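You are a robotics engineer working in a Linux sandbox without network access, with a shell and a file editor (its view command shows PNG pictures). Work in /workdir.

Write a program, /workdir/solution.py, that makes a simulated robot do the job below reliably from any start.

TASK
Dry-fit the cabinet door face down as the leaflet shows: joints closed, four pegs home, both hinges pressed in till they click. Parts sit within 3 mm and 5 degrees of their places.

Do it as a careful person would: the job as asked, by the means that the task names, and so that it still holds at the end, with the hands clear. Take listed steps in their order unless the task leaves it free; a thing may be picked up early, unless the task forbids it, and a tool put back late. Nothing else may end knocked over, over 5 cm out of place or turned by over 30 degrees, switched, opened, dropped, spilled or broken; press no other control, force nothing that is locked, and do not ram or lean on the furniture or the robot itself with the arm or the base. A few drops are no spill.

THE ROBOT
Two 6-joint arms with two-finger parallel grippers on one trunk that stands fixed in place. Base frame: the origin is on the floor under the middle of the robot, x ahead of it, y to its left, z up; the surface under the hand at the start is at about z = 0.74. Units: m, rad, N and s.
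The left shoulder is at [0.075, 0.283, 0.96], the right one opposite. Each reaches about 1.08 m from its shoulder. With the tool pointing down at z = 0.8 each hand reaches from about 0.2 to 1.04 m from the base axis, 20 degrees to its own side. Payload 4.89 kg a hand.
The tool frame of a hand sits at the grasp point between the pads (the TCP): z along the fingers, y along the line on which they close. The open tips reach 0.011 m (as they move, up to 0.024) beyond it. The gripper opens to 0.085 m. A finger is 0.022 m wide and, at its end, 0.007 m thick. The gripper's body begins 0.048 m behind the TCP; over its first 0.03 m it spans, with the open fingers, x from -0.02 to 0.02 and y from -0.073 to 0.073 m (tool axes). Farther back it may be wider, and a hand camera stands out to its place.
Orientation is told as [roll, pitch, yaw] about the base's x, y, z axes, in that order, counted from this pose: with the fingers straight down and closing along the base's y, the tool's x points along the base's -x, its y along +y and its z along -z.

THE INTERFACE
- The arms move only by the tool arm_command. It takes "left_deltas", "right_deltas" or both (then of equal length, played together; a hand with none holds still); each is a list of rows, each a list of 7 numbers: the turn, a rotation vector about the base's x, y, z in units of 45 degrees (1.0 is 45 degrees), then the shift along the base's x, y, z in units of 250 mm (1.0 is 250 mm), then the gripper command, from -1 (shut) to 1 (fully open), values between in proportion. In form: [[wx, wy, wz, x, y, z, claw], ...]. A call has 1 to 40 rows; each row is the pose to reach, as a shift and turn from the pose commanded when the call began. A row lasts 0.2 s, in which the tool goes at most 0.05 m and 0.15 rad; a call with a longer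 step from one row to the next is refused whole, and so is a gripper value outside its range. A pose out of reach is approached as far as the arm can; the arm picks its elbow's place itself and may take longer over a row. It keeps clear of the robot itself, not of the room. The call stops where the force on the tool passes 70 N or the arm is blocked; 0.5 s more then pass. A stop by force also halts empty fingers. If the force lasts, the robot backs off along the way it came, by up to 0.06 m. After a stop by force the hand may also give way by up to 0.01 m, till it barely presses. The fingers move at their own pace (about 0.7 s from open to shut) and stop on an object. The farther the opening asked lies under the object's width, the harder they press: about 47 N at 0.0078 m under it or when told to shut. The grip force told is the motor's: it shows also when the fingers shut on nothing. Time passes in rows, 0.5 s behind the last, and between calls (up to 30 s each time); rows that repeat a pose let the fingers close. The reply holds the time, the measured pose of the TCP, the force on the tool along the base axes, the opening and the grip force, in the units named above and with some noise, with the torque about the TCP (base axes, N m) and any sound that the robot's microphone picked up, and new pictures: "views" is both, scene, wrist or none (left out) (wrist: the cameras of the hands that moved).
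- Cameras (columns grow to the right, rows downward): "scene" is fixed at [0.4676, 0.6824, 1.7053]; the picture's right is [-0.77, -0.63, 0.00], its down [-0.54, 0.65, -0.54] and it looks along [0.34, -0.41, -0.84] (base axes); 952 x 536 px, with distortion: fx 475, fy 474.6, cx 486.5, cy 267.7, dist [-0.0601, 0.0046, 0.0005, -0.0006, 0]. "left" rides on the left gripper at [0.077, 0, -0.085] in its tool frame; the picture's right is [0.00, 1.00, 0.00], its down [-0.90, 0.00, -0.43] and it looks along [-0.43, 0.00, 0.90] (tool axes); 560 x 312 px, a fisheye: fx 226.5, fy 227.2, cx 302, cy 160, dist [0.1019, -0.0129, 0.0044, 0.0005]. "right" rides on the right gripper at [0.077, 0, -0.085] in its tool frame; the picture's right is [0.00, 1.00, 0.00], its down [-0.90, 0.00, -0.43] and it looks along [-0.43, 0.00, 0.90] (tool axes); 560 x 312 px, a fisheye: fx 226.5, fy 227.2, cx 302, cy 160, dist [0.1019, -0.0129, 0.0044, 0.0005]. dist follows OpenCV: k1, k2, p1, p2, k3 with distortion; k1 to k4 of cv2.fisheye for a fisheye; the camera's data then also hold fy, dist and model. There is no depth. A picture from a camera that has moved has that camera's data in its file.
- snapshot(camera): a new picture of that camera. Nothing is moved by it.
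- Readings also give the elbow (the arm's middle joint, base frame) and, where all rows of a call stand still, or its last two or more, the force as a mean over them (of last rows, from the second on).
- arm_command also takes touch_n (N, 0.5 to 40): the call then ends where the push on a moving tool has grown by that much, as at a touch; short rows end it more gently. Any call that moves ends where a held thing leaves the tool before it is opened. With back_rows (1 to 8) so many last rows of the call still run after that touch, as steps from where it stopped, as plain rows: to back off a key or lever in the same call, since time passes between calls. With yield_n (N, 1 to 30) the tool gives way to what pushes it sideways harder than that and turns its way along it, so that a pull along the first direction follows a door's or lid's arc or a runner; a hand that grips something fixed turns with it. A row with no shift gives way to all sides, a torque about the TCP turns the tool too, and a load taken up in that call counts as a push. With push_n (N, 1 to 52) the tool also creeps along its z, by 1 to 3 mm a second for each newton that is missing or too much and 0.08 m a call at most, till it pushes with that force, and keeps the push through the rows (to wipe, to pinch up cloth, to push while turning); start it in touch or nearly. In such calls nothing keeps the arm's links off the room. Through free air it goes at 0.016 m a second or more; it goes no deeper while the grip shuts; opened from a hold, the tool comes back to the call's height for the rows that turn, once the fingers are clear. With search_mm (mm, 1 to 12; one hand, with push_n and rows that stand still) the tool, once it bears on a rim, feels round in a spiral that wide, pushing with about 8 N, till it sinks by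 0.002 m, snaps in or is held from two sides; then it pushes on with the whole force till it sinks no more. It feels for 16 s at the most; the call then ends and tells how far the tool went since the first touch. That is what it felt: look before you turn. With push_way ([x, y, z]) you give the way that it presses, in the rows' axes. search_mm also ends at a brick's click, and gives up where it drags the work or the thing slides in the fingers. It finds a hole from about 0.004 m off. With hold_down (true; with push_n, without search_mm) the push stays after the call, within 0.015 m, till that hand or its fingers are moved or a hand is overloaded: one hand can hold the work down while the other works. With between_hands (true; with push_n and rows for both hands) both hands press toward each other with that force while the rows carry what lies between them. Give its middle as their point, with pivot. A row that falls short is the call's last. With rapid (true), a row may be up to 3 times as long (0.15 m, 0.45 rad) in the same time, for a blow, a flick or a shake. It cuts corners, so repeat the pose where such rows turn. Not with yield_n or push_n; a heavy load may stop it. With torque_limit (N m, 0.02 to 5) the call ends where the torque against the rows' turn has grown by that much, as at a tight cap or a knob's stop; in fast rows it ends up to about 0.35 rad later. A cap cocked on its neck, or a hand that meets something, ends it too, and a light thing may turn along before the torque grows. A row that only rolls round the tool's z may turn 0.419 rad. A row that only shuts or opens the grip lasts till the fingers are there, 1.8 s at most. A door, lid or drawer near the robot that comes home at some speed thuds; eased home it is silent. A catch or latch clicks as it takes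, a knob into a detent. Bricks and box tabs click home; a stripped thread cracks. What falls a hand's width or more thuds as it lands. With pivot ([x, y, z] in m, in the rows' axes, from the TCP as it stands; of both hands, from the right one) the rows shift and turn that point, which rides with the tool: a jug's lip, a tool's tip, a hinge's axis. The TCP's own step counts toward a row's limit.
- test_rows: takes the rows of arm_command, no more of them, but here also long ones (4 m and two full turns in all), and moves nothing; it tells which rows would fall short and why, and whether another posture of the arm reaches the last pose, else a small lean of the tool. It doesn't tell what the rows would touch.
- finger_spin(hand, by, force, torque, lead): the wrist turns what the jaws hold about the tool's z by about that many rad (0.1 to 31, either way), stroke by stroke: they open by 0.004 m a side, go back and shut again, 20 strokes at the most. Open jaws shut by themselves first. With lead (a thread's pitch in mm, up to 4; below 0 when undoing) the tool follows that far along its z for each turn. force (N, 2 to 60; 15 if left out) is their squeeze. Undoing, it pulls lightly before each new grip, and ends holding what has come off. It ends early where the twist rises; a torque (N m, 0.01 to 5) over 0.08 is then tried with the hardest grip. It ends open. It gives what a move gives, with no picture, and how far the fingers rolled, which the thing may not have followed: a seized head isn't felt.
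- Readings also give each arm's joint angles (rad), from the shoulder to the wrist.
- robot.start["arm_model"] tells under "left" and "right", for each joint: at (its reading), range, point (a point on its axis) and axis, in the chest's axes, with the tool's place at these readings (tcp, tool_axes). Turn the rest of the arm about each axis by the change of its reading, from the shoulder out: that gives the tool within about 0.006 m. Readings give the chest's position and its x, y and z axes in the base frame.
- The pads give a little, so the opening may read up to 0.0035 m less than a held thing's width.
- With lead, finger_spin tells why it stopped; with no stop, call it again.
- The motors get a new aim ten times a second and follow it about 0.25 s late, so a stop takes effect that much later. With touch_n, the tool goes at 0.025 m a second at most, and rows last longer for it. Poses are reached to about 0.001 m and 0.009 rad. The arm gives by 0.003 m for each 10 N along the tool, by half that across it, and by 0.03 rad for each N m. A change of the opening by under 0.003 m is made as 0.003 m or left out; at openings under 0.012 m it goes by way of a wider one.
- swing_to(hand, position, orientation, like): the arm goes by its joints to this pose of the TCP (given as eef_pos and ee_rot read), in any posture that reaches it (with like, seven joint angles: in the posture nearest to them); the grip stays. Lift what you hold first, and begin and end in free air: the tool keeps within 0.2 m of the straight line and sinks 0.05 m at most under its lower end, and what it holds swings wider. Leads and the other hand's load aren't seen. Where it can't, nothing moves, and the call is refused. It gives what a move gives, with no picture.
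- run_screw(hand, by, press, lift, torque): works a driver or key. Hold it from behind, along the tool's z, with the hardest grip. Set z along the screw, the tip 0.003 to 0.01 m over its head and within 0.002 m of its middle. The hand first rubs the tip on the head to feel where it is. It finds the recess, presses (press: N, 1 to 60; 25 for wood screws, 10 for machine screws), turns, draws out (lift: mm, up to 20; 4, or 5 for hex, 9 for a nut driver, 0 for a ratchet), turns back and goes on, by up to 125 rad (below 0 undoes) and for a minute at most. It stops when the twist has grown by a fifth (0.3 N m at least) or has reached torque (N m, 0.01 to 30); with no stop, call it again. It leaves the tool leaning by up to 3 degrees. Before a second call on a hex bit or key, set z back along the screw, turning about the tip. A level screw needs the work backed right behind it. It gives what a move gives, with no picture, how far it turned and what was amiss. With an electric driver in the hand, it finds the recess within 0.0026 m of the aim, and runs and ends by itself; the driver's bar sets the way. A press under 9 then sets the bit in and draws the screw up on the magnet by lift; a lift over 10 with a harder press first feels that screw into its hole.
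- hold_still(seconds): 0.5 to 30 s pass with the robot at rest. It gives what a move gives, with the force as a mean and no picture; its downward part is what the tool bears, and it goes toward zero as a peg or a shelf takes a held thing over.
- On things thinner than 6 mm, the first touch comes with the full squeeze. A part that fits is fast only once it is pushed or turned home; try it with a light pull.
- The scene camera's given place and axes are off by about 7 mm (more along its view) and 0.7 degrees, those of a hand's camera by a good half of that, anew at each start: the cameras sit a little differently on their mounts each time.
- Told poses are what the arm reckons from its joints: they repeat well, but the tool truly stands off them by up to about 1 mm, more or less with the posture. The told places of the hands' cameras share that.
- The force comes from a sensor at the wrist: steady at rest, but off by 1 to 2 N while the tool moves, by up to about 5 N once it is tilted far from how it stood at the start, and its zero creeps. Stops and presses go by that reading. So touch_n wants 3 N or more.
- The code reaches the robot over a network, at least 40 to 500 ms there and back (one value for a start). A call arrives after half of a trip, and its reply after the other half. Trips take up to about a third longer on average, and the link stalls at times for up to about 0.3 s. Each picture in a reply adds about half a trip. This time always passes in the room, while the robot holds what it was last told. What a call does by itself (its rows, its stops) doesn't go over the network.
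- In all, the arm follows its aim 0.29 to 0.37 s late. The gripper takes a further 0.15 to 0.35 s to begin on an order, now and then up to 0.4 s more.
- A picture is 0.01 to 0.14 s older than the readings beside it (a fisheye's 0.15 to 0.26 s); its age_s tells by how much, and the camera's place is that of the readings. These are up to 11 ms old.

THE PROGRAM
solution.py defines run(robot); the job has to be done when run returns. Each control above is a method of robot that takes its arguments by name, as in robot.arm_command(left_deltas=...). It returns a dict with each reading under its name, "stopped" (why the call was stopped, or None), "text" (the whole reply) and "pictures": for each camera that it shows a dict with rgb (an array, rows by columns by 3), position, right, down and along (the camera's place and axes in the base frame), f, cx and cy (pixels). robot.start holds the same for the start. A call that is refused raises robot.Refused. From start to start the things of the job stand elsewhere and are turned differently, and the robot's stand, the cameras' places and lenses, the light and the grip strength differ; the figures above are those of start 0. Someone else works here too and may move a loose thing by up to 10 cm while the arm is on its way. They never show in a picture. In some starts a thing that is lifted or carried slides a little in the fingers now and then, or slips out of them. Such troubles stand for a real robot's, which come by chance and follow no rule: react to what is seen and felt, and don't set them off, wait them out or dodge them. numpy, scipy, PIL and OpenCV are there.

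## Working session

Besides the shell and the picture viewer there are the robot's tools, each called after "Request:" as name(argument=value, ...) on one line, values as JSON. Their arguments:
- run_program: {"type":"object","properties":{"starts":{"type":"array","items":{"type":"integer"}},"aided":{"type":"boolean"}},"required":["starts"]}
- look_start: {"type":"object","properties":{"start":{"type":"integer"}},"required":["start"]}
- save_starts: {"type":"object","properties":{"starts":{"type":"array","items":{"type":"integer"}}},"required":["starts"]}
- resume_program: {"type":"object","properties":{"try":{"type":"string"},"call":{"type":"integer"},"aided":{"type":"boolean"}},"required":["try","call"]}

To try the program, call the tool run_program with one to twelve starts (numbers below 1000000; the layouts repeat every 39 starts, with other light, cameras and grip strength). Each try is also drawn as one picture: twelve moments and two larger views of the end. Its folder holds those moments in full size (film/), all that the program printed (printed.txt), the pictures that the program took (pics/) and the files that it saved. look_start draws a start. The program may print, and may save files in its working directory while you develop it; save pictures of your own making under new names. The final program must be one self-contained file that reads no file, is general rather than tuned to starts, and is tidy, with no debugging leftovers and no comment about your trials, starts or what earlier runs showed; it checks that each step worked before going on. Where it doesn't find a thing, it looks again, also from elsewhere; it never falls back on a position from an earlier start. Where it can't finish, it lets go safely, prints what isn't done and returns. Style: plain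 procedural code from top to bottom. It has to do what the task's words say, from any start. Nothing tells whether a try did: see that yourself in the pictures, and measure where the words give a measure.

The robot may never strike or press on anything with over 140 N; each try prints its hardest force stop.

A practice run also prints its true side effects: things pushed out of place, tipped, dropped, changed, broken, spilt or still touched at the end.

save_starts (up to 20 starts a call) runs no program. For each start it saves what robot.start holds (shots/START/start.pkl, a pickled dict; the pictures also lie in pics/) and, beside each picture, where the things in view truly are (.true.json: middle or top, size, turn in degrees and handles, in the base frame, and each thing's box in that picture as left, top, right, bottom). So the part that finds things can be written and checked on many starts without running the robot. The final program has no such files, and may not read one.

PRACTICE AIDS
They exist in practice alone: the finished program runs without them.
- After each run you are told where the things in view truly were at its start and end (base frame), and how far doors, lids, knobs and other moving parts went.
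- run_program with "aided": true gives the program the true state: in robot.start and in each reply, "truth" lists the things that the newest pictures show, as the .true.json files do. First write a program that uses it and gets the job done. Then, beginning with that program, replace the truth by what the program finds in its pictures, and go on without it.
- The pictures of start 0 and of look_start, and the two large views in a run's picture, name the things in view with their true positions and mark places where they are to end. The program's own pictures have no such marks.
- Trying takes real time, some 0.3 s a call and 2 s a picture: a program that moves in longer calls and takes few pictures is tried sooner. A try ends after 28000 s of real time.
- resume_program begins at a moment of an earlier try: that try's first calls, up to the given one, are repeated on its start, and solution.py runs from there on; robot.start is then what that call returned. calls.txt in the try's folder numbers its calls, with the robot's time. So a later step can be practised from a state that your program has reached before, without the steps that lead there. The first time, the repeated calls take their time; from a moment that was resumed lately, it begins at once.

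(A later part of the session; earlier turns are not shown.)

View /workdir/runs/023_start5019/film.png

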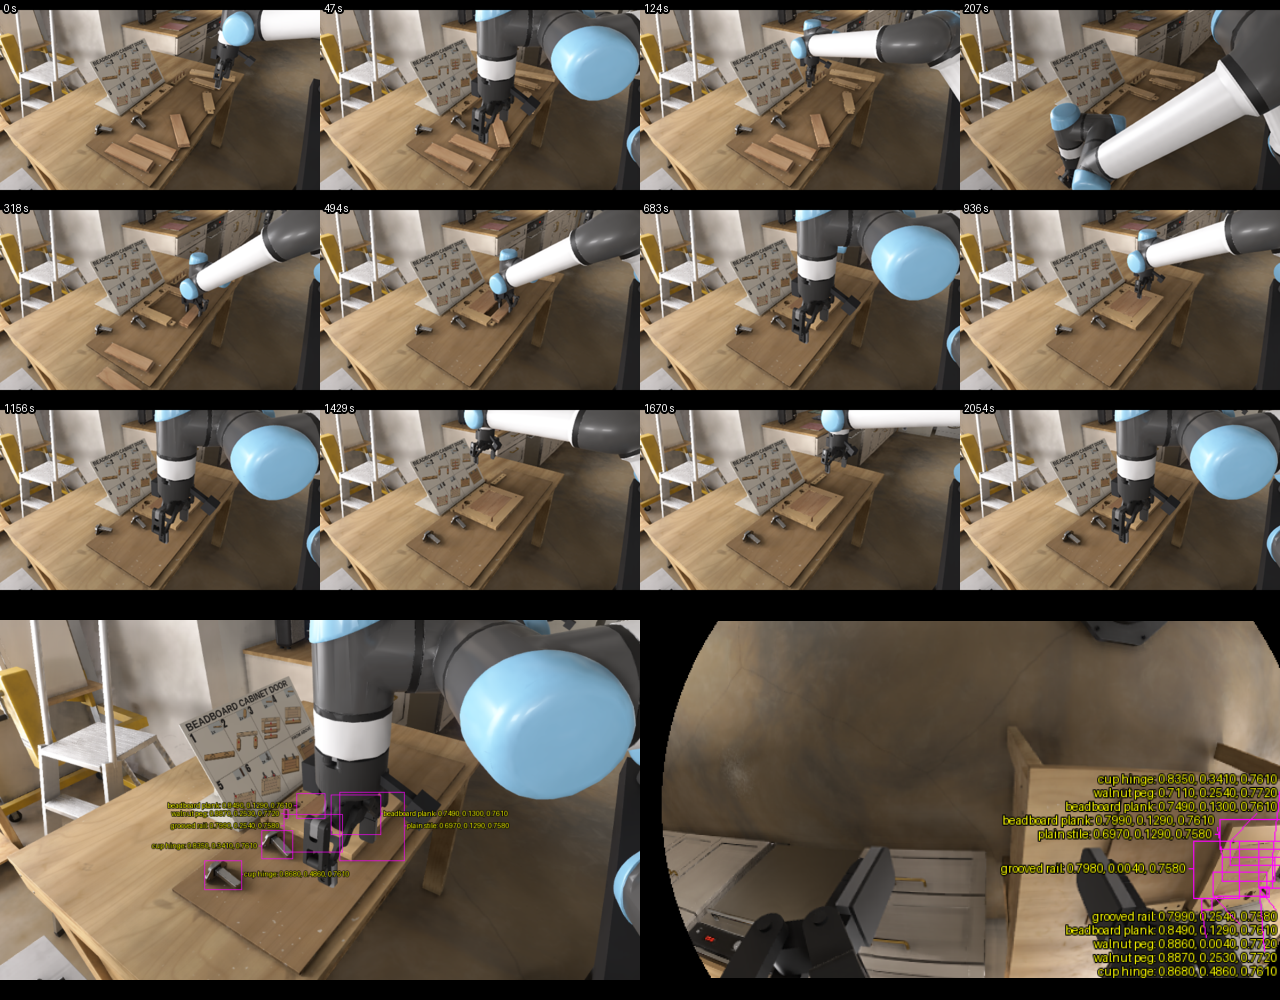

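```bash
cd /workdir; sed -n 1,660p solution.py
```

```text
"""Dry-fit the beadboard cabinet door: rails, planks, plain stile, pegs, hinges."""
import cv2
import numpy as np
from scipy.spatial.transform import Rotation

X, Y, Z = np.eye(3)
DEG = np.pi / 180
TABLE = 0.74
BOARD = TABLE + 0.009
SIDE = {"left": 1, "right": -1}

# A wooden part's frame lies in the middle of its top face, y along it, the grooved or
# mortised side towards -x. A peg's lies in its middle, z along it. A hinge's lies in its
# middle, z up the arm, x towards the narrow side of the flange.
WOOD = {"hinge stile": (0.150, 0.150, 0.019),  # half length without and with tenons, thickness
        "plain stile": (0.150, 0.150, 0.019),
        "rail": (0.076, 0.104, 0.019),
        "plank": (0.099, 0.107, 0.012)}
COUNT = {"hinge stile": 1, "plain stile": 1, "rail": 2, "plank": 3, "hinge": 2, "peg": 4}
FLANGE = [(-0.0183, -0.0305), (-0.003, -0.031), (0.0182, -0.0168),
          (0.0182, 0.0168), (-0.003, 0.031), (-0.0183, 0.0305)]
BOXES = {"hinge stile": [((-0.025, -0.15, -0.019), (0.025, 0.15, 0))],
         "plain stile": [((-0.025, -0.15, -0.019), (0.025, 0.15, 0))],
         "rail": [((-0.025, -0.076, -0.019), (0.025, 0.076, 0)),
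                  ((-0.015, -0.104, -0.0125), (0.015, 0.104, -0.0065))],
         "plank": [((-0.025, -0.107, -0.012), (0.025, 0.107, 0))],
         "hinge": [((-0.016, -0.016, -0.039), (0.016, 0.016, -0.027)),
                   ((-0.0185, -0.03, -0.027), (0, 0.03, -0.025)),
                   ((0, -0.02, -0.027), (0.0185, 0.02, -0.025)),
                   ((-0.003, -0.009, -0.025), (0.01, 0.009, 0.039))],
         "peg": [((-0.004, -0.004, -0.02), (0.004, 0.004, 0.02))]}

state = {}     # the robot, the openings that its hands were last told, and the place of the door
aims = {}      # the poses that the hands were last told
readings = {}  # the robot's newest readings
parts = []     # the parts found: kind, pose, and whether they are placed in the door


class Trouble(Exception):
    """A step did not go as it should."""


# ---------------------------------------------------------------- geometry

def turn(vector):
    return Rotation.from_rotvec(vector).as_matrix()


def turn_vector(R):
    return Rotation.from_matrix(R).as_rotvec()


def unit(v):
    return v / (np.linalg.norm(v, axis=-1, keepdims=True) + 1e-12)


def wrap(angle):
    return (angle + np.pi) % (2 * np.pi) - np.pi


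def frame(position=(0, 0, 0), yaw=0.0, pitch=0.0, roll=0.0):
    T = np.eye(4)
    T[:3, :3] = Rotation.from_euler("xyz", [roll, pitch, yaw]).as_matrix()
    T[:3, 3] = position
    return T


def inverse(T):
    return np.linalg.inv(T)


def apply(T, points):
    return np.asarray(points) @ T[:3, :3].T + T[:3, 3]


def apply_all(poses, points):
    return points @ poses[..., :3, :3].swapaxes(-1, -2) + poses[..., None, :3, 3]


def dot(a, b):
    return (a * b).sum(-1)


def shifted(T, by):
    return frame(by) @ T


def turned(T, vector):
    T = T.copy()
    T[:3, :3] = turn(vector) @ T[:3, :3]
    return T


def yaw_of(T):
    return np.arctan2(-T[0, 1], T[1, 1])


def lean_of(T):
    return np.arccos(np.clip(T[2, 2], -1, 1))


def flat(T, z):
    return frame([T[0, 3], T[1, 3], z], yaw_of(T))


def lattice(low, high, gap):
    lines = [np.linspace(a, b, int((b - a) / gap) + 2) for a, b in zip(low, high)]
    return np.stack(np.meshgrid(*lines), -1).reshape(-1, len(low))


def body(kind):
    return np.vstack([lattice(low, high, 0.026) for low, high in BOXES[kind]])


def inside(part, points, margin):
    q = apply(inverse(part["pose"]), points)
    return np.any([((q > np.subtract(low, margin)) & (q < np.add(high, margin))).all(-1)
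                   for low, high in BOXES[part["kind"]]], axis=0)

# ---------------------------------------------------------------- cameras

mounts = {}  # for each hand, its camera's true pose as seen from the TCP in the camera's told axes


def camera(view):
    return view["told"] @ mounts[view["hand"]]


def bend(view, angle):
    k, a = view["dist"], angle * angle
    return angle * (1 + a * (k[0] + a * (k[1] + a * (k[2] + a * k[3]))))


def project(view, points):
    q = apply(inverse(camera(view)), points)
    off = np.hypot(q[..., 0], q[..., 1]) + 1e-12
    scale = bend(view, np.minimum(np.arctan2(off, q[..., 2]), 1.6)) / off
    return q[..., :2] * scale[..., None] * view["focus"] + view["centre"]


def rays(view, pixels):
    q = (pixels - view["centre"]) / view["focus"]
    off = np.linalg.norm(q, axis=-1, keepdims=True) + 1e-12
    angles = np.linspace(0, 1.6, 800)
    angle = np.interp(off, bend(view, angles), angles)
    return np.concatenate([q / off * np.sin(angle), np.cos(angle)], -1) @ camera(view)[:3, :3].T


def sample(image, pixels, how=cv2.INTER_LINEAR):
    pixels = pixels.astype(np.float32)
    return cv2.remap(image, pixels[..., 0], pixels[..., 1], how)


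def fingertip(opening):
    """How far the fingertips stand out beyond the TCP."""
    return np.sqrt(0.0575 ** 2 - (opening / 2 - 0.0055) ** 2) - 0.033


def make_view(hand, shot, pose, opening):
    """A picture with its camera, and for each pixel how far it is from fingers and rim."""
    told = pose.copy()
    axes = np.array([shot["right"], shot["down"], shot["along"]]).T
    told[:3, :3] = Rotation.from_matrix(axes).as_matrix()
    mounts.setdefault(hand, frame(apply(inverse(told), shot["position"])))
    view = {"hand": hand, "told": told, "tool": pose, "dist": shot["dist"],
            "focus": np.array([shot["f"], shot["fy"]]),
            "centre": np.array([shot["cx"], shot["cy"]]),
            "image": cv2.GaussianBlur(shot["rgb"].astype(np.float32), (0, 0), 0.6)}
    free = np.zeros(view["image"].shape[:2], np.uint8)
    cv2.circle(free, tuple(int(c) for c in view["centre"]), 278, 1, -1)
    free[:1], free[:, -1:], free[-10:] = 0, 0, 0
    inner, tip = opening / 2, fingertip(opening)
    pad = [(0.011, inner, tip), (0.011, inner + 0.008, tip),
           (0.011, inner, tip - 0.04), (0.011, inner + 0.017, tip - 0.04)]
    links = [(0.018, inner - 0.004, tip - 0.038), (0.018, inner + 0.032, tip - 0.044),
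             (0.02, 0.003, -0.07), (0.02, 0.064, -0.07)]
    for side in (-1, 1):
        for shape in (pad, links):
            corners = [(sx * x, side * y, z) for x, y, z in shape for sx in (-1, 1)]
            hull = cv2.convexHull(project(view, apply(pose, corners)).astype(np.int32))
            cv2.fillConvexPoly(free, hull, 0)
    view["room"] = cv2.distanceTransform(free, cv2.DIST_L2, 3)
    view["tint"] = peg_tint(view["image"])
    return view


def greyness(rgb, wood):
    """Blue in excess of what wood of the given colour has; steel stands out in it."""
    return rgb[..., 2] - rgb[..., 0] * wood[..., 2] / (wood[..., 0] + 1)


def peg_tint(rgb):
    """How much more purple, and darker, a colour is; a peg stands out in it, even in shade."""
    return np.log(np.maximum(rgb, 0) + 8) @ np.float32([1.9, -4.1, 1.9])


# ---------------------------------------------------------------- outlines of the parts
# A row holds a point of an edge, the normal of its face, and the way out of that face.

def edge(a, b, normal, count):
    a, b = np.array(a, float), np.array(b, float)
    steps = (np.arange(count)[:, None] + 1) / (count + 1)
    tail = np.r_[normal, np.cross(unit(b - a), normal)]
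    return np.hstack([a + steps * (b - a), np.tile(tail, (count, 1))])


def ring(corners, normal, counts):
    """The edges of a face whose corners run anticlockwise about its normal."""
    ends = zip(corners, np.roll(corners, -1, axis=0), counts)
    return np.vstack([edge(a, b, normal, n) for a, b, n in ends])


def oblong(x0, x1, y0, y1, z, counts):
    return ring([(x0, y0, z), (x1, y0, z), (x1, y1, z), (x0, y1, z)], Z, counts)


def hole(x, y, z, radius, count):
    angle = np.arange(count) * 2 * np.pi / count
    out = np.c_[np.cos(angle), np.sin(angle), 0 * angle]
    return np.hstack([[x, y, z] + radius * out, np.tile(Z, (count, 1)), -out])


def make_outlines():
    stile = [oblong(-0.025, 0.025, -0.15, 0.15, 0, (12, 28, 12, 28))]
    stile += [hole(-0.013, s * 0.125, 0, 0.0038, 10) for s in (-1, 1)]
    bores = [hole(0.0025, s * 0.07, 0, 0.0173, 20) for s in (-1, 1)]
    bores += [hole(-0.007, y, 0, 0.0038, 6) for y in (-0.0925, -0.0475, 0.0475, 0.0925)]
    rail = [oblong(-0.025, 0.025, -0.076, 0.076, 0, (12, 24, 12, 24))]
    rail += [oblong(-0.015, 0.015, 0.078, 0.104, -0.0065, (0, 4, 0, 4)),
             oblong(-0.015, 0.015, -0.104, -0.078, -0.0065, (0, 4, 0, 4))]
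    rail += [hole(0, s * 0.088, -0.0065, 0.0042, 8) for s in (-1, 1)]
    plank = [oblong(-0.025, 0.025, -0.099, 0.099, 0, (16, 24, 16, 24))]
    arm = [(0.0095, -0.009), (0.0095, 0.009), (-0.0028, 0.008), (-0.0028, -0.008)]
    hinge = [ring([(*a, z), (*b, z), (*b, 0.039), (*a, 0.039)], normal, (4 * (z < -0.015), 16, 8, 16))
             for a, b, normal, z in zip(arm, np.roll(arm, -1, 0), (X, Y, -X, -Y), (-0.018, -0.012, -0.011, -0.012))]
    hinge += [ring([(x, y, -0.025) for x, y in FLANGE], Z, (5, 9, 2, 9, 5, 16)),
              oblong(-0.001, 0.0095, -0.0077, 0.0077, 0.039, (4, 4, 4, 4))]
    fence = [oblong(0.025, 0.0436, -0.156, 0.156, -0.005, (6, 28, 6, 0))]
    fence += [hole(0.0338, y, -0.005, 0.0033, 8) for y in (-0.12, 0, 0.12)]
    pads = []  # of the open hand, in the tool's frame
    for s in (-1, 1):
        a, b, c, d = [(0.0097, s * 0.049, 0.009), (0.0097, s * 0.042, 0.009),
                      (-0.0095, s * 0.042, 0.009), (-0.0095, s * 0.042, -0.028)]
        for start, end, normal in ((b, a, X), (c, b, -s * Y), (d, c, -s * Y)):
            pads.append(edge(*(start, end)[::-s], normal, 8))
    edges = {"hinge stile": stile + bores, "plain stile": stile, "rail": rail, "plank": plank,
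             "hinge": hinge, "fence": fence, "pads": pads}
    return {kind: np.vstack(rows) for kind, rows in edges.items()}


OUTLINES = make_outlines()


def peg_outline(eye, low, high):
    """The flanks and ends of a peg's length between two heights, for an eye in the peg's frame."""
    front = unit(eye * [1, 1, 0])
    side = np.cross(Z, front)
    ends = np.array([low + 0.0008, high - 0.0008])[:, None] * Z
    rows = [edge(*(ends + s * 0.004 * side)[::s], front, 8) for s in (-1, 1)]
    for end, z in ((-1, low), (1, high)):
        away = front * (-1 if (eye[2] - z) * end > 0 else 1)
        for angle in np.linspace(-0.8, 0.8, 6):
            out = away * np.cos(angle) + side * np.sin(angle)
            point = 0.0044 * out + z * Z if abs(z) < 0.02 else 0.0036 * out + end * 0.0196 * Z
            normal = unit(eye - point)
            rim = unit(np.cross(np.cross(Z, out), normal))
            rows.append([np.r_[point, normal, rim * np.sign(rim @ (out + end * Z * abs(normal @ front)))]])
    return np.vstack(rows)


def outline(part, view):
    """The points of a part's outline that the view shows, their edges' ways, their ways out,
    and, where the flank under them shows as well, the points at its foot."""
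    T = view["tool"] if part["kind"] == "pads" else part["pose"]
    eye = apply(inverse(T), camera(view)[:3, 3])
    rows = peg_outline(eye, part.get("sunk", 0) - 0.02, 0.02) if part["kind"] == "peg" else OUTLINES[part["kind"]]
    shown = (unit(eye - rows[:, :3]) * rows[:, 3:6]).sum(1) > 0.25
    if part["kind"] == "hinge":  # only steel that faces upwards looks grey
        shown &= rows[:, 3:6] @ T[2, :3] > 0.62
    if part["kind"] != "pads":
        shown &= sample(view["room"], project(view, apply(T, rows[:, :3]))[None])[0] > 4
    for other in parts if part.get("placed") and part["kind"] in WOOD else []:
        if other is not part and other["placed"]:  # joints hide edges
            shown &= ~inside(other, apply(T, rows[:, :3]), 0.002 if other["kind"] in WOOD else 0.005)
    point, normal, out = np.hsplit(rows[shown], 3)
    near = dot(eye - point, out) > 0
    if part["kind"] == "hinge":  # its rounded edges look grey farther down
        point[:, 2] -= near * (normal[:, 2] > 0.9) * np.where(point[:, 2] > 0, 0.004, 0.0017)
    foot = point.copy()
    if part["kind"] in WOOD:
        rim = (abs(point[:, 0]) > 0.0249) | (abs(point[:, 1]) > 0.149)
        foot[rim & near, 2] = -WOOD[part["kind"]][2]
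    return apply(T, point), np.cross(normal, out) @ T[:3, :3].T, out @ T[:3, :3].T, apply(T, foot)


# ---------------------------------------------------------------- fitting outlines to pictures

def find_edges(part, view, reach):
    """For each point of the outline in view, the nearest clear edge within reach (pixels)."""
    point, along, out, foot = outline(part, view)
    if not len(point):
        return None
    pixel = project(view, point)
    tangent = unit(project(view, point + 1e-4 * along) - pixel)
    across = tangent[:, ::-1] * [1, -1]
    across *= np.sign(((project(view, point + 1e-4 * out) - pixel) * across).sum(1))[:, None]
    steps = np.arange(-reach - 1, reach + 1.01, 0.25)
    line = np.vstack([pixel, project(view, foot)])[:, None] + steps[:, None] * np.tile(across, (2, 1))[:, None]
    profile = np.mean([sample(view["image"], line + k * np.tile(tangent, (2, 1))[:, None], cv2.INTER_CUBIC)
                       for k in (-1, 0, 1)], axis=0)
    drop = (profile[:, :-4] - profile[:, 4:]) / (profile.mean((1, 2))[:, None, None] + 25)
    if part["kind"] == "hinge":
        beside = sample(view["image"], (pixel + 7 * across)[None])[0]
        slope = 2.5 * greyness(drop, np.median(beside, axis=0))
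    else:
        expected = (drop.sum(2) < 0) == (part["kind"] in ("peg", "pads"))  # these are dark, the rest is light
        slope = np.linalg.norm(drop, axis=2) * np.where(expected, 1, 0.5)
    steps, slope = steps[2:-2], np.mean(np.vsplit(slope, 2), axis=0)
    peaks = (slope[:, 1:-1] >= slope[:, 2:]) & (slope[:, 1:-1] > slope[:, :-2])
    merit = peaks * slope[:, 1:-1] * np.exp(-0.5 * (steps[1:-1] / (0.6 * reach)) ** 2)
    row, best = np.arange(len(point)), merit.argmax(1) + 1
    before, peak, after = (slope[row, best + k] for k in (-1, 0, 1))
    offset = steps[best] + 0.25 * np.clip((after - before) / (4 * peak - 2 * before - 2 * after + 1e-9), -1, 1)
    found = pixel + offset[:, None] * across
    plane = unit(np.cross(rays(view, found - tangent), rays(view, found + tangent)))
    return point, plane, np.clip(peak / 0.1, 0, 1) * (merit.max(1) > 0.015), offset


def agreement(part, views):
    """The share of a part's outline that the views confirm, and the number of points judged."""
    found = [f for f in (find_edges(part, view, 3) for view in views) if f]
    good = np.concatenate([[]] + [f[2] * (abs(f[3]) < 1.2) for f in found])
    return good.sum() / max(len(good) + 1, 12 * len(views), 1), len(good)


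def fit(group, views, reaches=(5, 3, 2, 1.5), give=0.0003, calibrate=False):
    """Move the parts till their outlines lie on the edges seen. Their height and lean stay
    within about give (m); with calibrate the mount of the views' camera is fitted as well."""
    first = [part["pose"].copy() for part in group]
    size = 6 * len(group) + 6
    stiff = 1 / np.array([0.02, 0.02, give, 12 * give, 12 * give, 0.3]) ** 2
< truncated lines 342-383 >
...x, level)])
    total = 0
    for view in views:
        pixels = project(view, points)
        far = np.linalg.norm(points - camera(view)[:3, 3], axis=2)
        weight = np.clip(sample(view["room"], pixels) / 15 - 0.4, 0, 1) ** 2 * (0.35 / far) ** 12
        total = total + np.dstack([sample(view["image"], pixels), np.ones_like(x)]) * weight[..., None]
    unseen = 1e-5 * cv2.GaussianBlur(total, (0, 0), 8) + 1e-9 * total.mean((0, 1)) + 1e-20
    total = total + unseen
    return (total[..., :3] / total[..., 3:]).astype(np.float32)


def patch(image, x, y, half_x, half_y):
    """At each cell, the mean over an oblong that lies at (x, y) from it."""
    size = (2 * round(half_y / CELL) + 1, 2 * round(half_x / CELL) + 1)
    return np.roll(cv2.blur(image, size), (-round(x / CELL), -round(y / CELL)), (0, 1))


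def likeness(kind, light, grey):
    """How much each cell looks like the middle of an unturned part of this kind."""
    if kind in WOOD:
        half = WOOD[kind][0]
        drops = [patch(light, s * 0.02, t * half / 2, 0.002, half / 2 - 0.004)
                 - patch(light, s * 0.03, t * half / 2, 0.002, half / 2 - 0.004)
                 for s in (-1, 1) for t in (-1, 1)]
        for t in (-1, 1):
            if kind == "rail":
                drops.append(patch(light, 0, t * 0.096, 0.01, 0.004) - patch(light, 0, t * 0.112, 0.01, 0.002))
                drops += [patch(light, s * 0.02, t * 0.07, 0.002, 0.002)
                          - patch(light, s * 0.022, t * 0.086, 0.002, 0.006) for s in (-1, 1)]
            else:
                drops.append(patch(light, 0, t * (half - 0.006), 0.018, 0.002)
                             - patch(light, 0, t * (half + 0.008), 0.018, 0.004))
            if kind == "hinge stile":
                drops.append(patch(light, 0, t * 0.03, 0.014, 0.01) - patch(light, 0.002, t * 0.07, 0.01, 0.01))
    elif kind == "standing hinge":
        drops = [patch(grey, -0.011, s * 0.02, 0.004, 0.004) - patch(grey, x, s * y, 0.002, 0.004)
                 for s in (-1, 1) for x, y in ((-0.026, 0.02), (-0.011, 0.04), (0.016, 0.03))]
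        drops.append(patch(grey, 0.006, 0, 0.008, 0.012) - patch(grey, -0.026, 0, 0.002, 0.02))
    else:
        arm = [patch(grey, x, 0, 0.01, 0.004) - patch(grey, x, s * 0.016, 0.01, 0.002)
               for x in (-0.028, -0.004) for s in (-1, 1)]
        drops = arm + [patch(grey, -0.03, 0, 0.004, 0.004) - patch(grey, -0.05, 0, 0.004, 0.006),
                       patch(grey, 0.03, 0, 0.004, 0.012) - patch(grey, 0.052, 0, 0.002, 0.012)]
        drops += [patch(grey, 0.028, s * 0.014, 0.004, 0.004) - patch(grey, -0.01, s * 0.02, 0.01, 0.004)
                  for s in (-1, 1)]
    drops = np.tanh(np.array(drops) / 0.2)
    return 0.7 * drops.mean(0) + 0.3 * drops.min(0)


def summits(score, least, yaw=None):
    """The places (x, y, yaw) where a score peaks, best first."""
    i, j = np.nonzero((score == cv2.dilate(score, np.ones((15, 15)))) & (score > least))
    places = np.c_[AREA[0][0] + i * CELL, AREA[0][1] + j * CELL, 0 * i if yaw is None else yaw[i, j]]
    return places[np.argsort(-score[i, j])]


def spot(kinds, views):
    """For each kind, the likeliest places."""
    rgb = mosaic(views, BOARD + 0.016) + 8
    images = np.log(rgb.mean(2)), np.log(rgb[..., 2] / rgb[..., 0])
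    rows, columns, _ = rgb.shape
    side = int(np.hypot(rows, columns)) + 2
    best = {kind: np.full((2, rows, columns), -1.0) for kind in kinds}
    for degrees in range(0, 180, 3):
        M = cv2.getRotationMatrix2D((columns / 2, rows / 2), -degrees, 1)
        M[:, 2] += (side - columns) / 2, (side - rows) / 2
        askew = [cv2.warpAffine(image, M, (side, side), borderMode=cv2.BORDER_REPLICATE) for image in images]
        for kind in kinds:
            for flip in (1, -1) if "hinge" in kind and kind not in WOOD else (1,):
                score = likeness(kind, *(image[::flip, ::flip] for image in askew))[::flip, ::flip]
                score = cv2.warpAffine(score, M, (columns, rows), flags=cv2.WARP_INVERSE_MAP)
                best[kind][1][score > best[kind][0]] = (degrees + 90 - 90 * flip) * DEG
                best[kind][0] = np.maximum(best[kind][0], score)
    return {kind: summits(score, 0.2, yaw) for kind, (score, yaw) in best.items()}


def ground(point):
    """The height of what a loose part rests on at a point: the door, the board or the table."""
    point = np.r_[point[:2], BOARD + 0.015]
    on_door = any(inside(part, point, 0.001) for part in parts if part["placed"] and part["kind"] in WOOD)
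    return BOARD + 0.019 if on_door else float(floor(point))


def guesses(shape, x, y, yaw):
    """Poses that a part spotted at this place may have."""
    below = ground([x, y])
    if shape in WOOD:
        top = BOARD + WOOD[shape][2]
        leans = [(0, 0, 0), (0, 12, 0), (0, -12, 0), (0, 0, 4), (0, 0, -4)]
        if state["overviews"] > 1:  # it may have fallen onto another part
            leans += [(0.019, 0, 0), (0.01, 0, 6), (0.01, 0, -6), (0.01, 22, 0), (0.01, -22, 0)]
        flips = (0, np.pi) if "stile" in shape else (0,)
        return [frame([x, y, top + z], yaw + flip, a * DEG, b * DEG) for z, a, b in leans for flip in flips]
    if shape == "standing hinge":
        return [frame([x, y, below + 0.039], yaw + a * DEG) for a in (0, -20, 20, 180)]
    lying = [rest for rest in REST["hinge"] if lean_of(rest) > 1]
    ledges = [frame([x, y, max(below, BOARD) - 0.0045], yaw, a * DEG, b * DEG) @ rest  # partly over an edge
              for rest in lying[:2] for a, b in ((8, 0), (-8, 0), (-3, 11), (-3, -11))]
    return [frame([x, y, below], yaw) @ rest for rest in lying] + ledges


def leaning_guesses(x, y, yaw, support):
    """Poses in which a hinge spotted at this place would lie lowest, where it leans on something."""
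    tilts = np.array([frame(pitch=a * DEG, roll=b * DEG) for a in range(-42, 43, 7) for b in range(-32, 33, 8)])
    points, found = np.vstack([lattice(*box, 0.009) for box in BOXES["hinge"]]), []
    for rest in REST["hinge"]:
        for dx, dy in ((0, 0), (0.008, 0), (-0.008, 0), (0, 0.008), (0, -0.008)):
            poses = frame([x + dx, y + dy, 0], yaw) @ tilts @ frame(-rest[:3, 3]) @ rest
            touching = apply_all(poses, points)
            poses[:, 2, 3] = (support[cell_of(touching)] - touching[..., 2]).max(1)
            found.append(poses[apply_all(poses, np.array([[0, 0, -0.01]]))[:, 0, 2].argmin()])
    return [pose for pose in found if lean_of(pose @ inverse(resting("hinge", pose))) > 10 * DEG]


def nearest_views(views, point, count):
    usable = [v for v in views if sample(v["room"], project(v, point[None])[None])[0, 0] > 15]
    return sorted(usable, key=lambda v: np.linalg.norm(camera(v)[:3, 3] - point))[:count]


def nearest_rest(kind, pose):
    return max(REST[kind], key=lambda T: T[2, :3] @ pose[2, :3])


def resting(kind, pose):
    """The nearest pose in which a part rests on a level top."""
    rest = nearest_rest(kind, pose)
    up = pose[:3, :3] @ rest[2, :3]
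    level = turned(pose, unit(np.cross(up, Z)) * np.arccos(np.clip(up[2], -1, 1)))
    level[2, 3] = ground(pose[:3, 3]) + rest[2, 3]
    return level


def recognise(kind, poses, views):
    """The best fit of a part that begins at one of the poses, with its agreement."""
    found = []
    for pose in poses:
        near = nearest_views(views, pose[:3, 3], 4)
        part = {"kind": kind, "placed": False, "pose": pose, "level": False}
        fit([part], near, (5, 3), give=0.001)
        fit([part], near, (3, 2, 1.5), give=0.01 if kind in WOOD else 0.003)
        level = dict(part, pose=resting(kind, part["pose"]), level=True)
        off = part["pose"] @ inverse(level["pose"])
        if lean_of(off) > 2 * DEG or abs((part["pose"] - level["pose"])[2, 3]) > 0.003:
            found.append(dict(part, score=agreement(part, near)[0]))
        fit([level], near, give=1e-5)
        found.append(dict(level, score=agreement(level, near)[0]))
    for part in found:
        points, back_up = apply(part["pose"], body(kind)), part["pose"][2, 0]
        if kind in WOOD:
            part["score"] -= 0.2 * ((points[:, 2] - floor(points.mean(0))).min() < -0.003)
        else:
            part["score"] -= 0.2 * ((points[:, 2] - floor(points)).min() < -0.005)
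            part["score"] -= 0.3 * (abs(back_up) > 0.75 and (screw_evidence(part, near) > 0.08) == (back_up > 0))
    return max(found, key=lambda part: part["score"] + (0.05 if kind in WOOD else 0.1) * part["level"])


def screw_evidence(hinge, views):
    """How much darker the upper face of a lying hinge's arm is where its front has two screws."""
    y, z = np.meshgrid(np.linspace(-0.002, 0.002, 5), np.linspace(-0.003, 0.003, 7))
    x = 0 * y + (0.0095 if hinge["pose"][2, 0] > 0 else -0.0028)
    dips = []
    for view in views:
        pixels = [project(view, apply(hinge["pose"], np.dstack([x, y, z + at]))) for at in (0.002, 0.024, 0.013, 0.033)]
        if all(sample(view["room"], p).min() > 2 for p in pixels):
            dark = [np.log(sample(view["image"], p).mean((1, 2)).min() + 8) for p in pixels]
            dips.append((dark[2] + dark[3] - dark[0] - dark[1]) / 2)
    return np.mean(dips) if dips else 0


def groove_evidence(rail, views):
    """Above zero where the views show the dark groove on the side that the rail's pose says."""
    votes = [0]
    for view in views:
        eye = apply(inverse(rail["pose"]), camera(view)[:3, 3])
        side = np.sign(eye[0])
        y, z = np.meshgrid(np.linspace(-0.06, 0.06, 25), np.linspace(-0.003, -0.016, 14))
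        pixels = project(view, apply(rail["pose"], np.dstack([0 * y + side * 0.025, y, z])))
        seen = (sample(view["room"], pixels) > 3).all(0)
        if abs(eye[0]) > 0.05 and seen.sum() > 8:
            light = np.log(sample(view["image"], pixels, cv2.INTER_CUBIC)[:, seen].mean((1, 2)) + 8)
            shade = min(light[:4].max(), light[-4:].max()) - light[4:10].min()
            along = unit(pixels[0, -1] - pixels[0, 0])
            size = abs((pixels[0, 12] - pixels[-1, 12]) @ [along[1], -along[0]])
            votes.append(-side * min(shade - 0.06, 0.2) * np.clip(size - 4, 0, 3))
    return sum(votes)


# ---------------------------------------------------------------- finding pegs by their tint

def spot_pegs(views):
    """The places that show a small patch of the pegs' tint, at the height of the board or the door."""
    patches = []
    for level in (BOARD + 0.004, BOARD + 0.024):
        tint = cv2.GaussianBlur(peg_tint(mosaic(views, level)), (0, 0), 1)
        patches.append(cv2.GaussianBlur(cv2.morphologyEx(tint, cv2.MORPH_TOPHAT, np.ones((9, 9))), (0, 0), 1.5))
    return summits(np.maximum(*patches), 0.03)


def peg_seats():
    """The poses of pegs in the holder and in the door."""
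    return state["holder"] + [stile["pose"] @ place for stile, place in free_holes("peg")]


def peg_terrain(without=None):
    """The height of what may hide a peg, and of what it may rest on."""
    cover = terrain(without)
    support = cover.copy()
    for T in peg_seats():
        cv2.circle(support, [int(c) for c in cell_of(T[:3, 3])[::-1]], 2, T[2, 3] - 0.02, -1)
    if not state["holder"]:  # it may be anywhere, then
        cover = np.maximum(cover, BOARD + HOLDER_DEPTH)
    return cover, support


def peg_poses(tries, support):
    """The poses of pegs that rest on their support, for rows of x, y, yaw and lean."""
    x, y, yaw, lean = tries.T
    poses = np.tile(np.eye(4), (len(tries), 1, 1))
    poses[:, :3, :3] = Rotation.from_euler("yz", np.c_[-lean, yaw]).as_matrix()
    poses[:, :2, 3] = np.c_[x, y]
    points = apply_all(poses, np.outer(np.linspace(-0.02, 0.02, 11), Z))
    poses[:, 2, 3] = (support[cell_of(points)] - points[..., 2]).max(1) + 0.004 * np.sin(lean)
    return poses


def peg_evidence(poses, views, cover):
    """For each pose, how well the views show the pegs' tint all along it, but not beside or beyond it."""
    points = apply_all(poses, np.outer([-0.016, -0.008, 0, 0.008, 0.016, -0.0245, 0.0245], Z))
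    total = count = 0
    for view in views:
        ray = unit(camera(view)[:3, 3] - points)
        across = np.cross(poses[:, None, :3, 2], ray)
        pixels = [project(view, points + side * 0.0085 * unit(across)) for side in (0, -1, 1)]
        on, left, right = (sample(view["tint"], p) for p in pixels)
        seen = sample(view["room"], pixels[0]) > 3
        for up in (0.003, 0.01, 0.02):
            above = points + ray * up / ray[..., 2:]
            seen &= above[..., 2] > cover[cell_of(above)]
        seen[:, 5:] &= np.linalg.norm(across[:, 5:], axis=2) > 0.5
        total = total + seen * np.clip((on - 0.5 * (left + right) - 0.3 * abs(left - right)) / 0.3, -0.5, 1)
        count = count + seen
    mean = total[:, :5].sum(1) / (count[:, :5].sum(1) + 2)
    weakest = ((total[:, :5] + mean[:, None] / 2) / (count[:, :5] + 0.5)).min(1)
    return (mean + weakest) / 2 - 0.35 * np.maximum(0, total[:, 5:] / (count[:, 5:] + 0.3)).sum(1)


def recognise_peg(x, y, views, cover, support):
    """The best fit of a standing, lying or leaning peg near a place."""
    near = nearest_views(views, np.array([x, y, BOARD + 0.015]), 5) or views[-1:]
    chance, found = np.random.default_rng(0), []
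    for lean, count, leaning in ((0, 600, 0), (90, 1500, 0), (55, 1500, 1)):
        tries = chance.uniform(-1, 1, (count, 4)) * [0.016, 0.016, np.pi * (lean > 0), 0.5 * leaning]
        tries += [x, y, 0, lean * DEG]
        for spread in (1, 0.5, 0.25, 0.12, 0):
            scores = peg_evidence(peg_poses(tries, support), near, cover)
            best = tries[np.argsort(-scores)[:6]]
            steps = spread * chance.normal(size=(150, 4)) * [0.004, 0.004, 0.25 * (lean > 0), 0.2 * leaning]
            tries = np.vstack([best, np.repeat(best, 25, 0) + steps])
        found.append({"kind": "peg", "placed": False, "pose": peg_poses(best, support)[0],
                      "score": scores.max() - 0.1 * leaning})
    standing = found[0]  # its outline is clear as well, and tells its place more exactly
    at = standing["pose"][:3, 3]
    standing["sunk"] = np.clip(cover[cell_of(at)] - at[2] + 0.02, 0, 0.016)
    starts = [at] + [[x, y, at[2]]] * int(np.hypot(x - at[0], y - at[1]) < 0.005)
    fits = [dict(standing, pose=frame(start)) for start in starts]
    for peg in fits:
        fit([peg], near, (3, 2, 1.5), give=1e-5)
    shares = [agreement(peg, near)[0] for peg in fits]
    standing.update(pose=fits[np.argmax(shares)]["pose"], score=(standing["score"] + max(shares) - 0.1) / 2)
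    if abs(at[0] - apply(state["place"], [BOARD_FRONT, 0, 0])[0]) < 0.009:  # that edge has the same tint
        standing["score"] -= 0.15
    return max(found, key=lambda peg: peg["score"]) if state["holder"] else standing


# ---------------------------------------------------------------- reach and free room

DOWN = np.diag([-1.0, 1, -1, 1])  # the tool's axes when it points straight down
```

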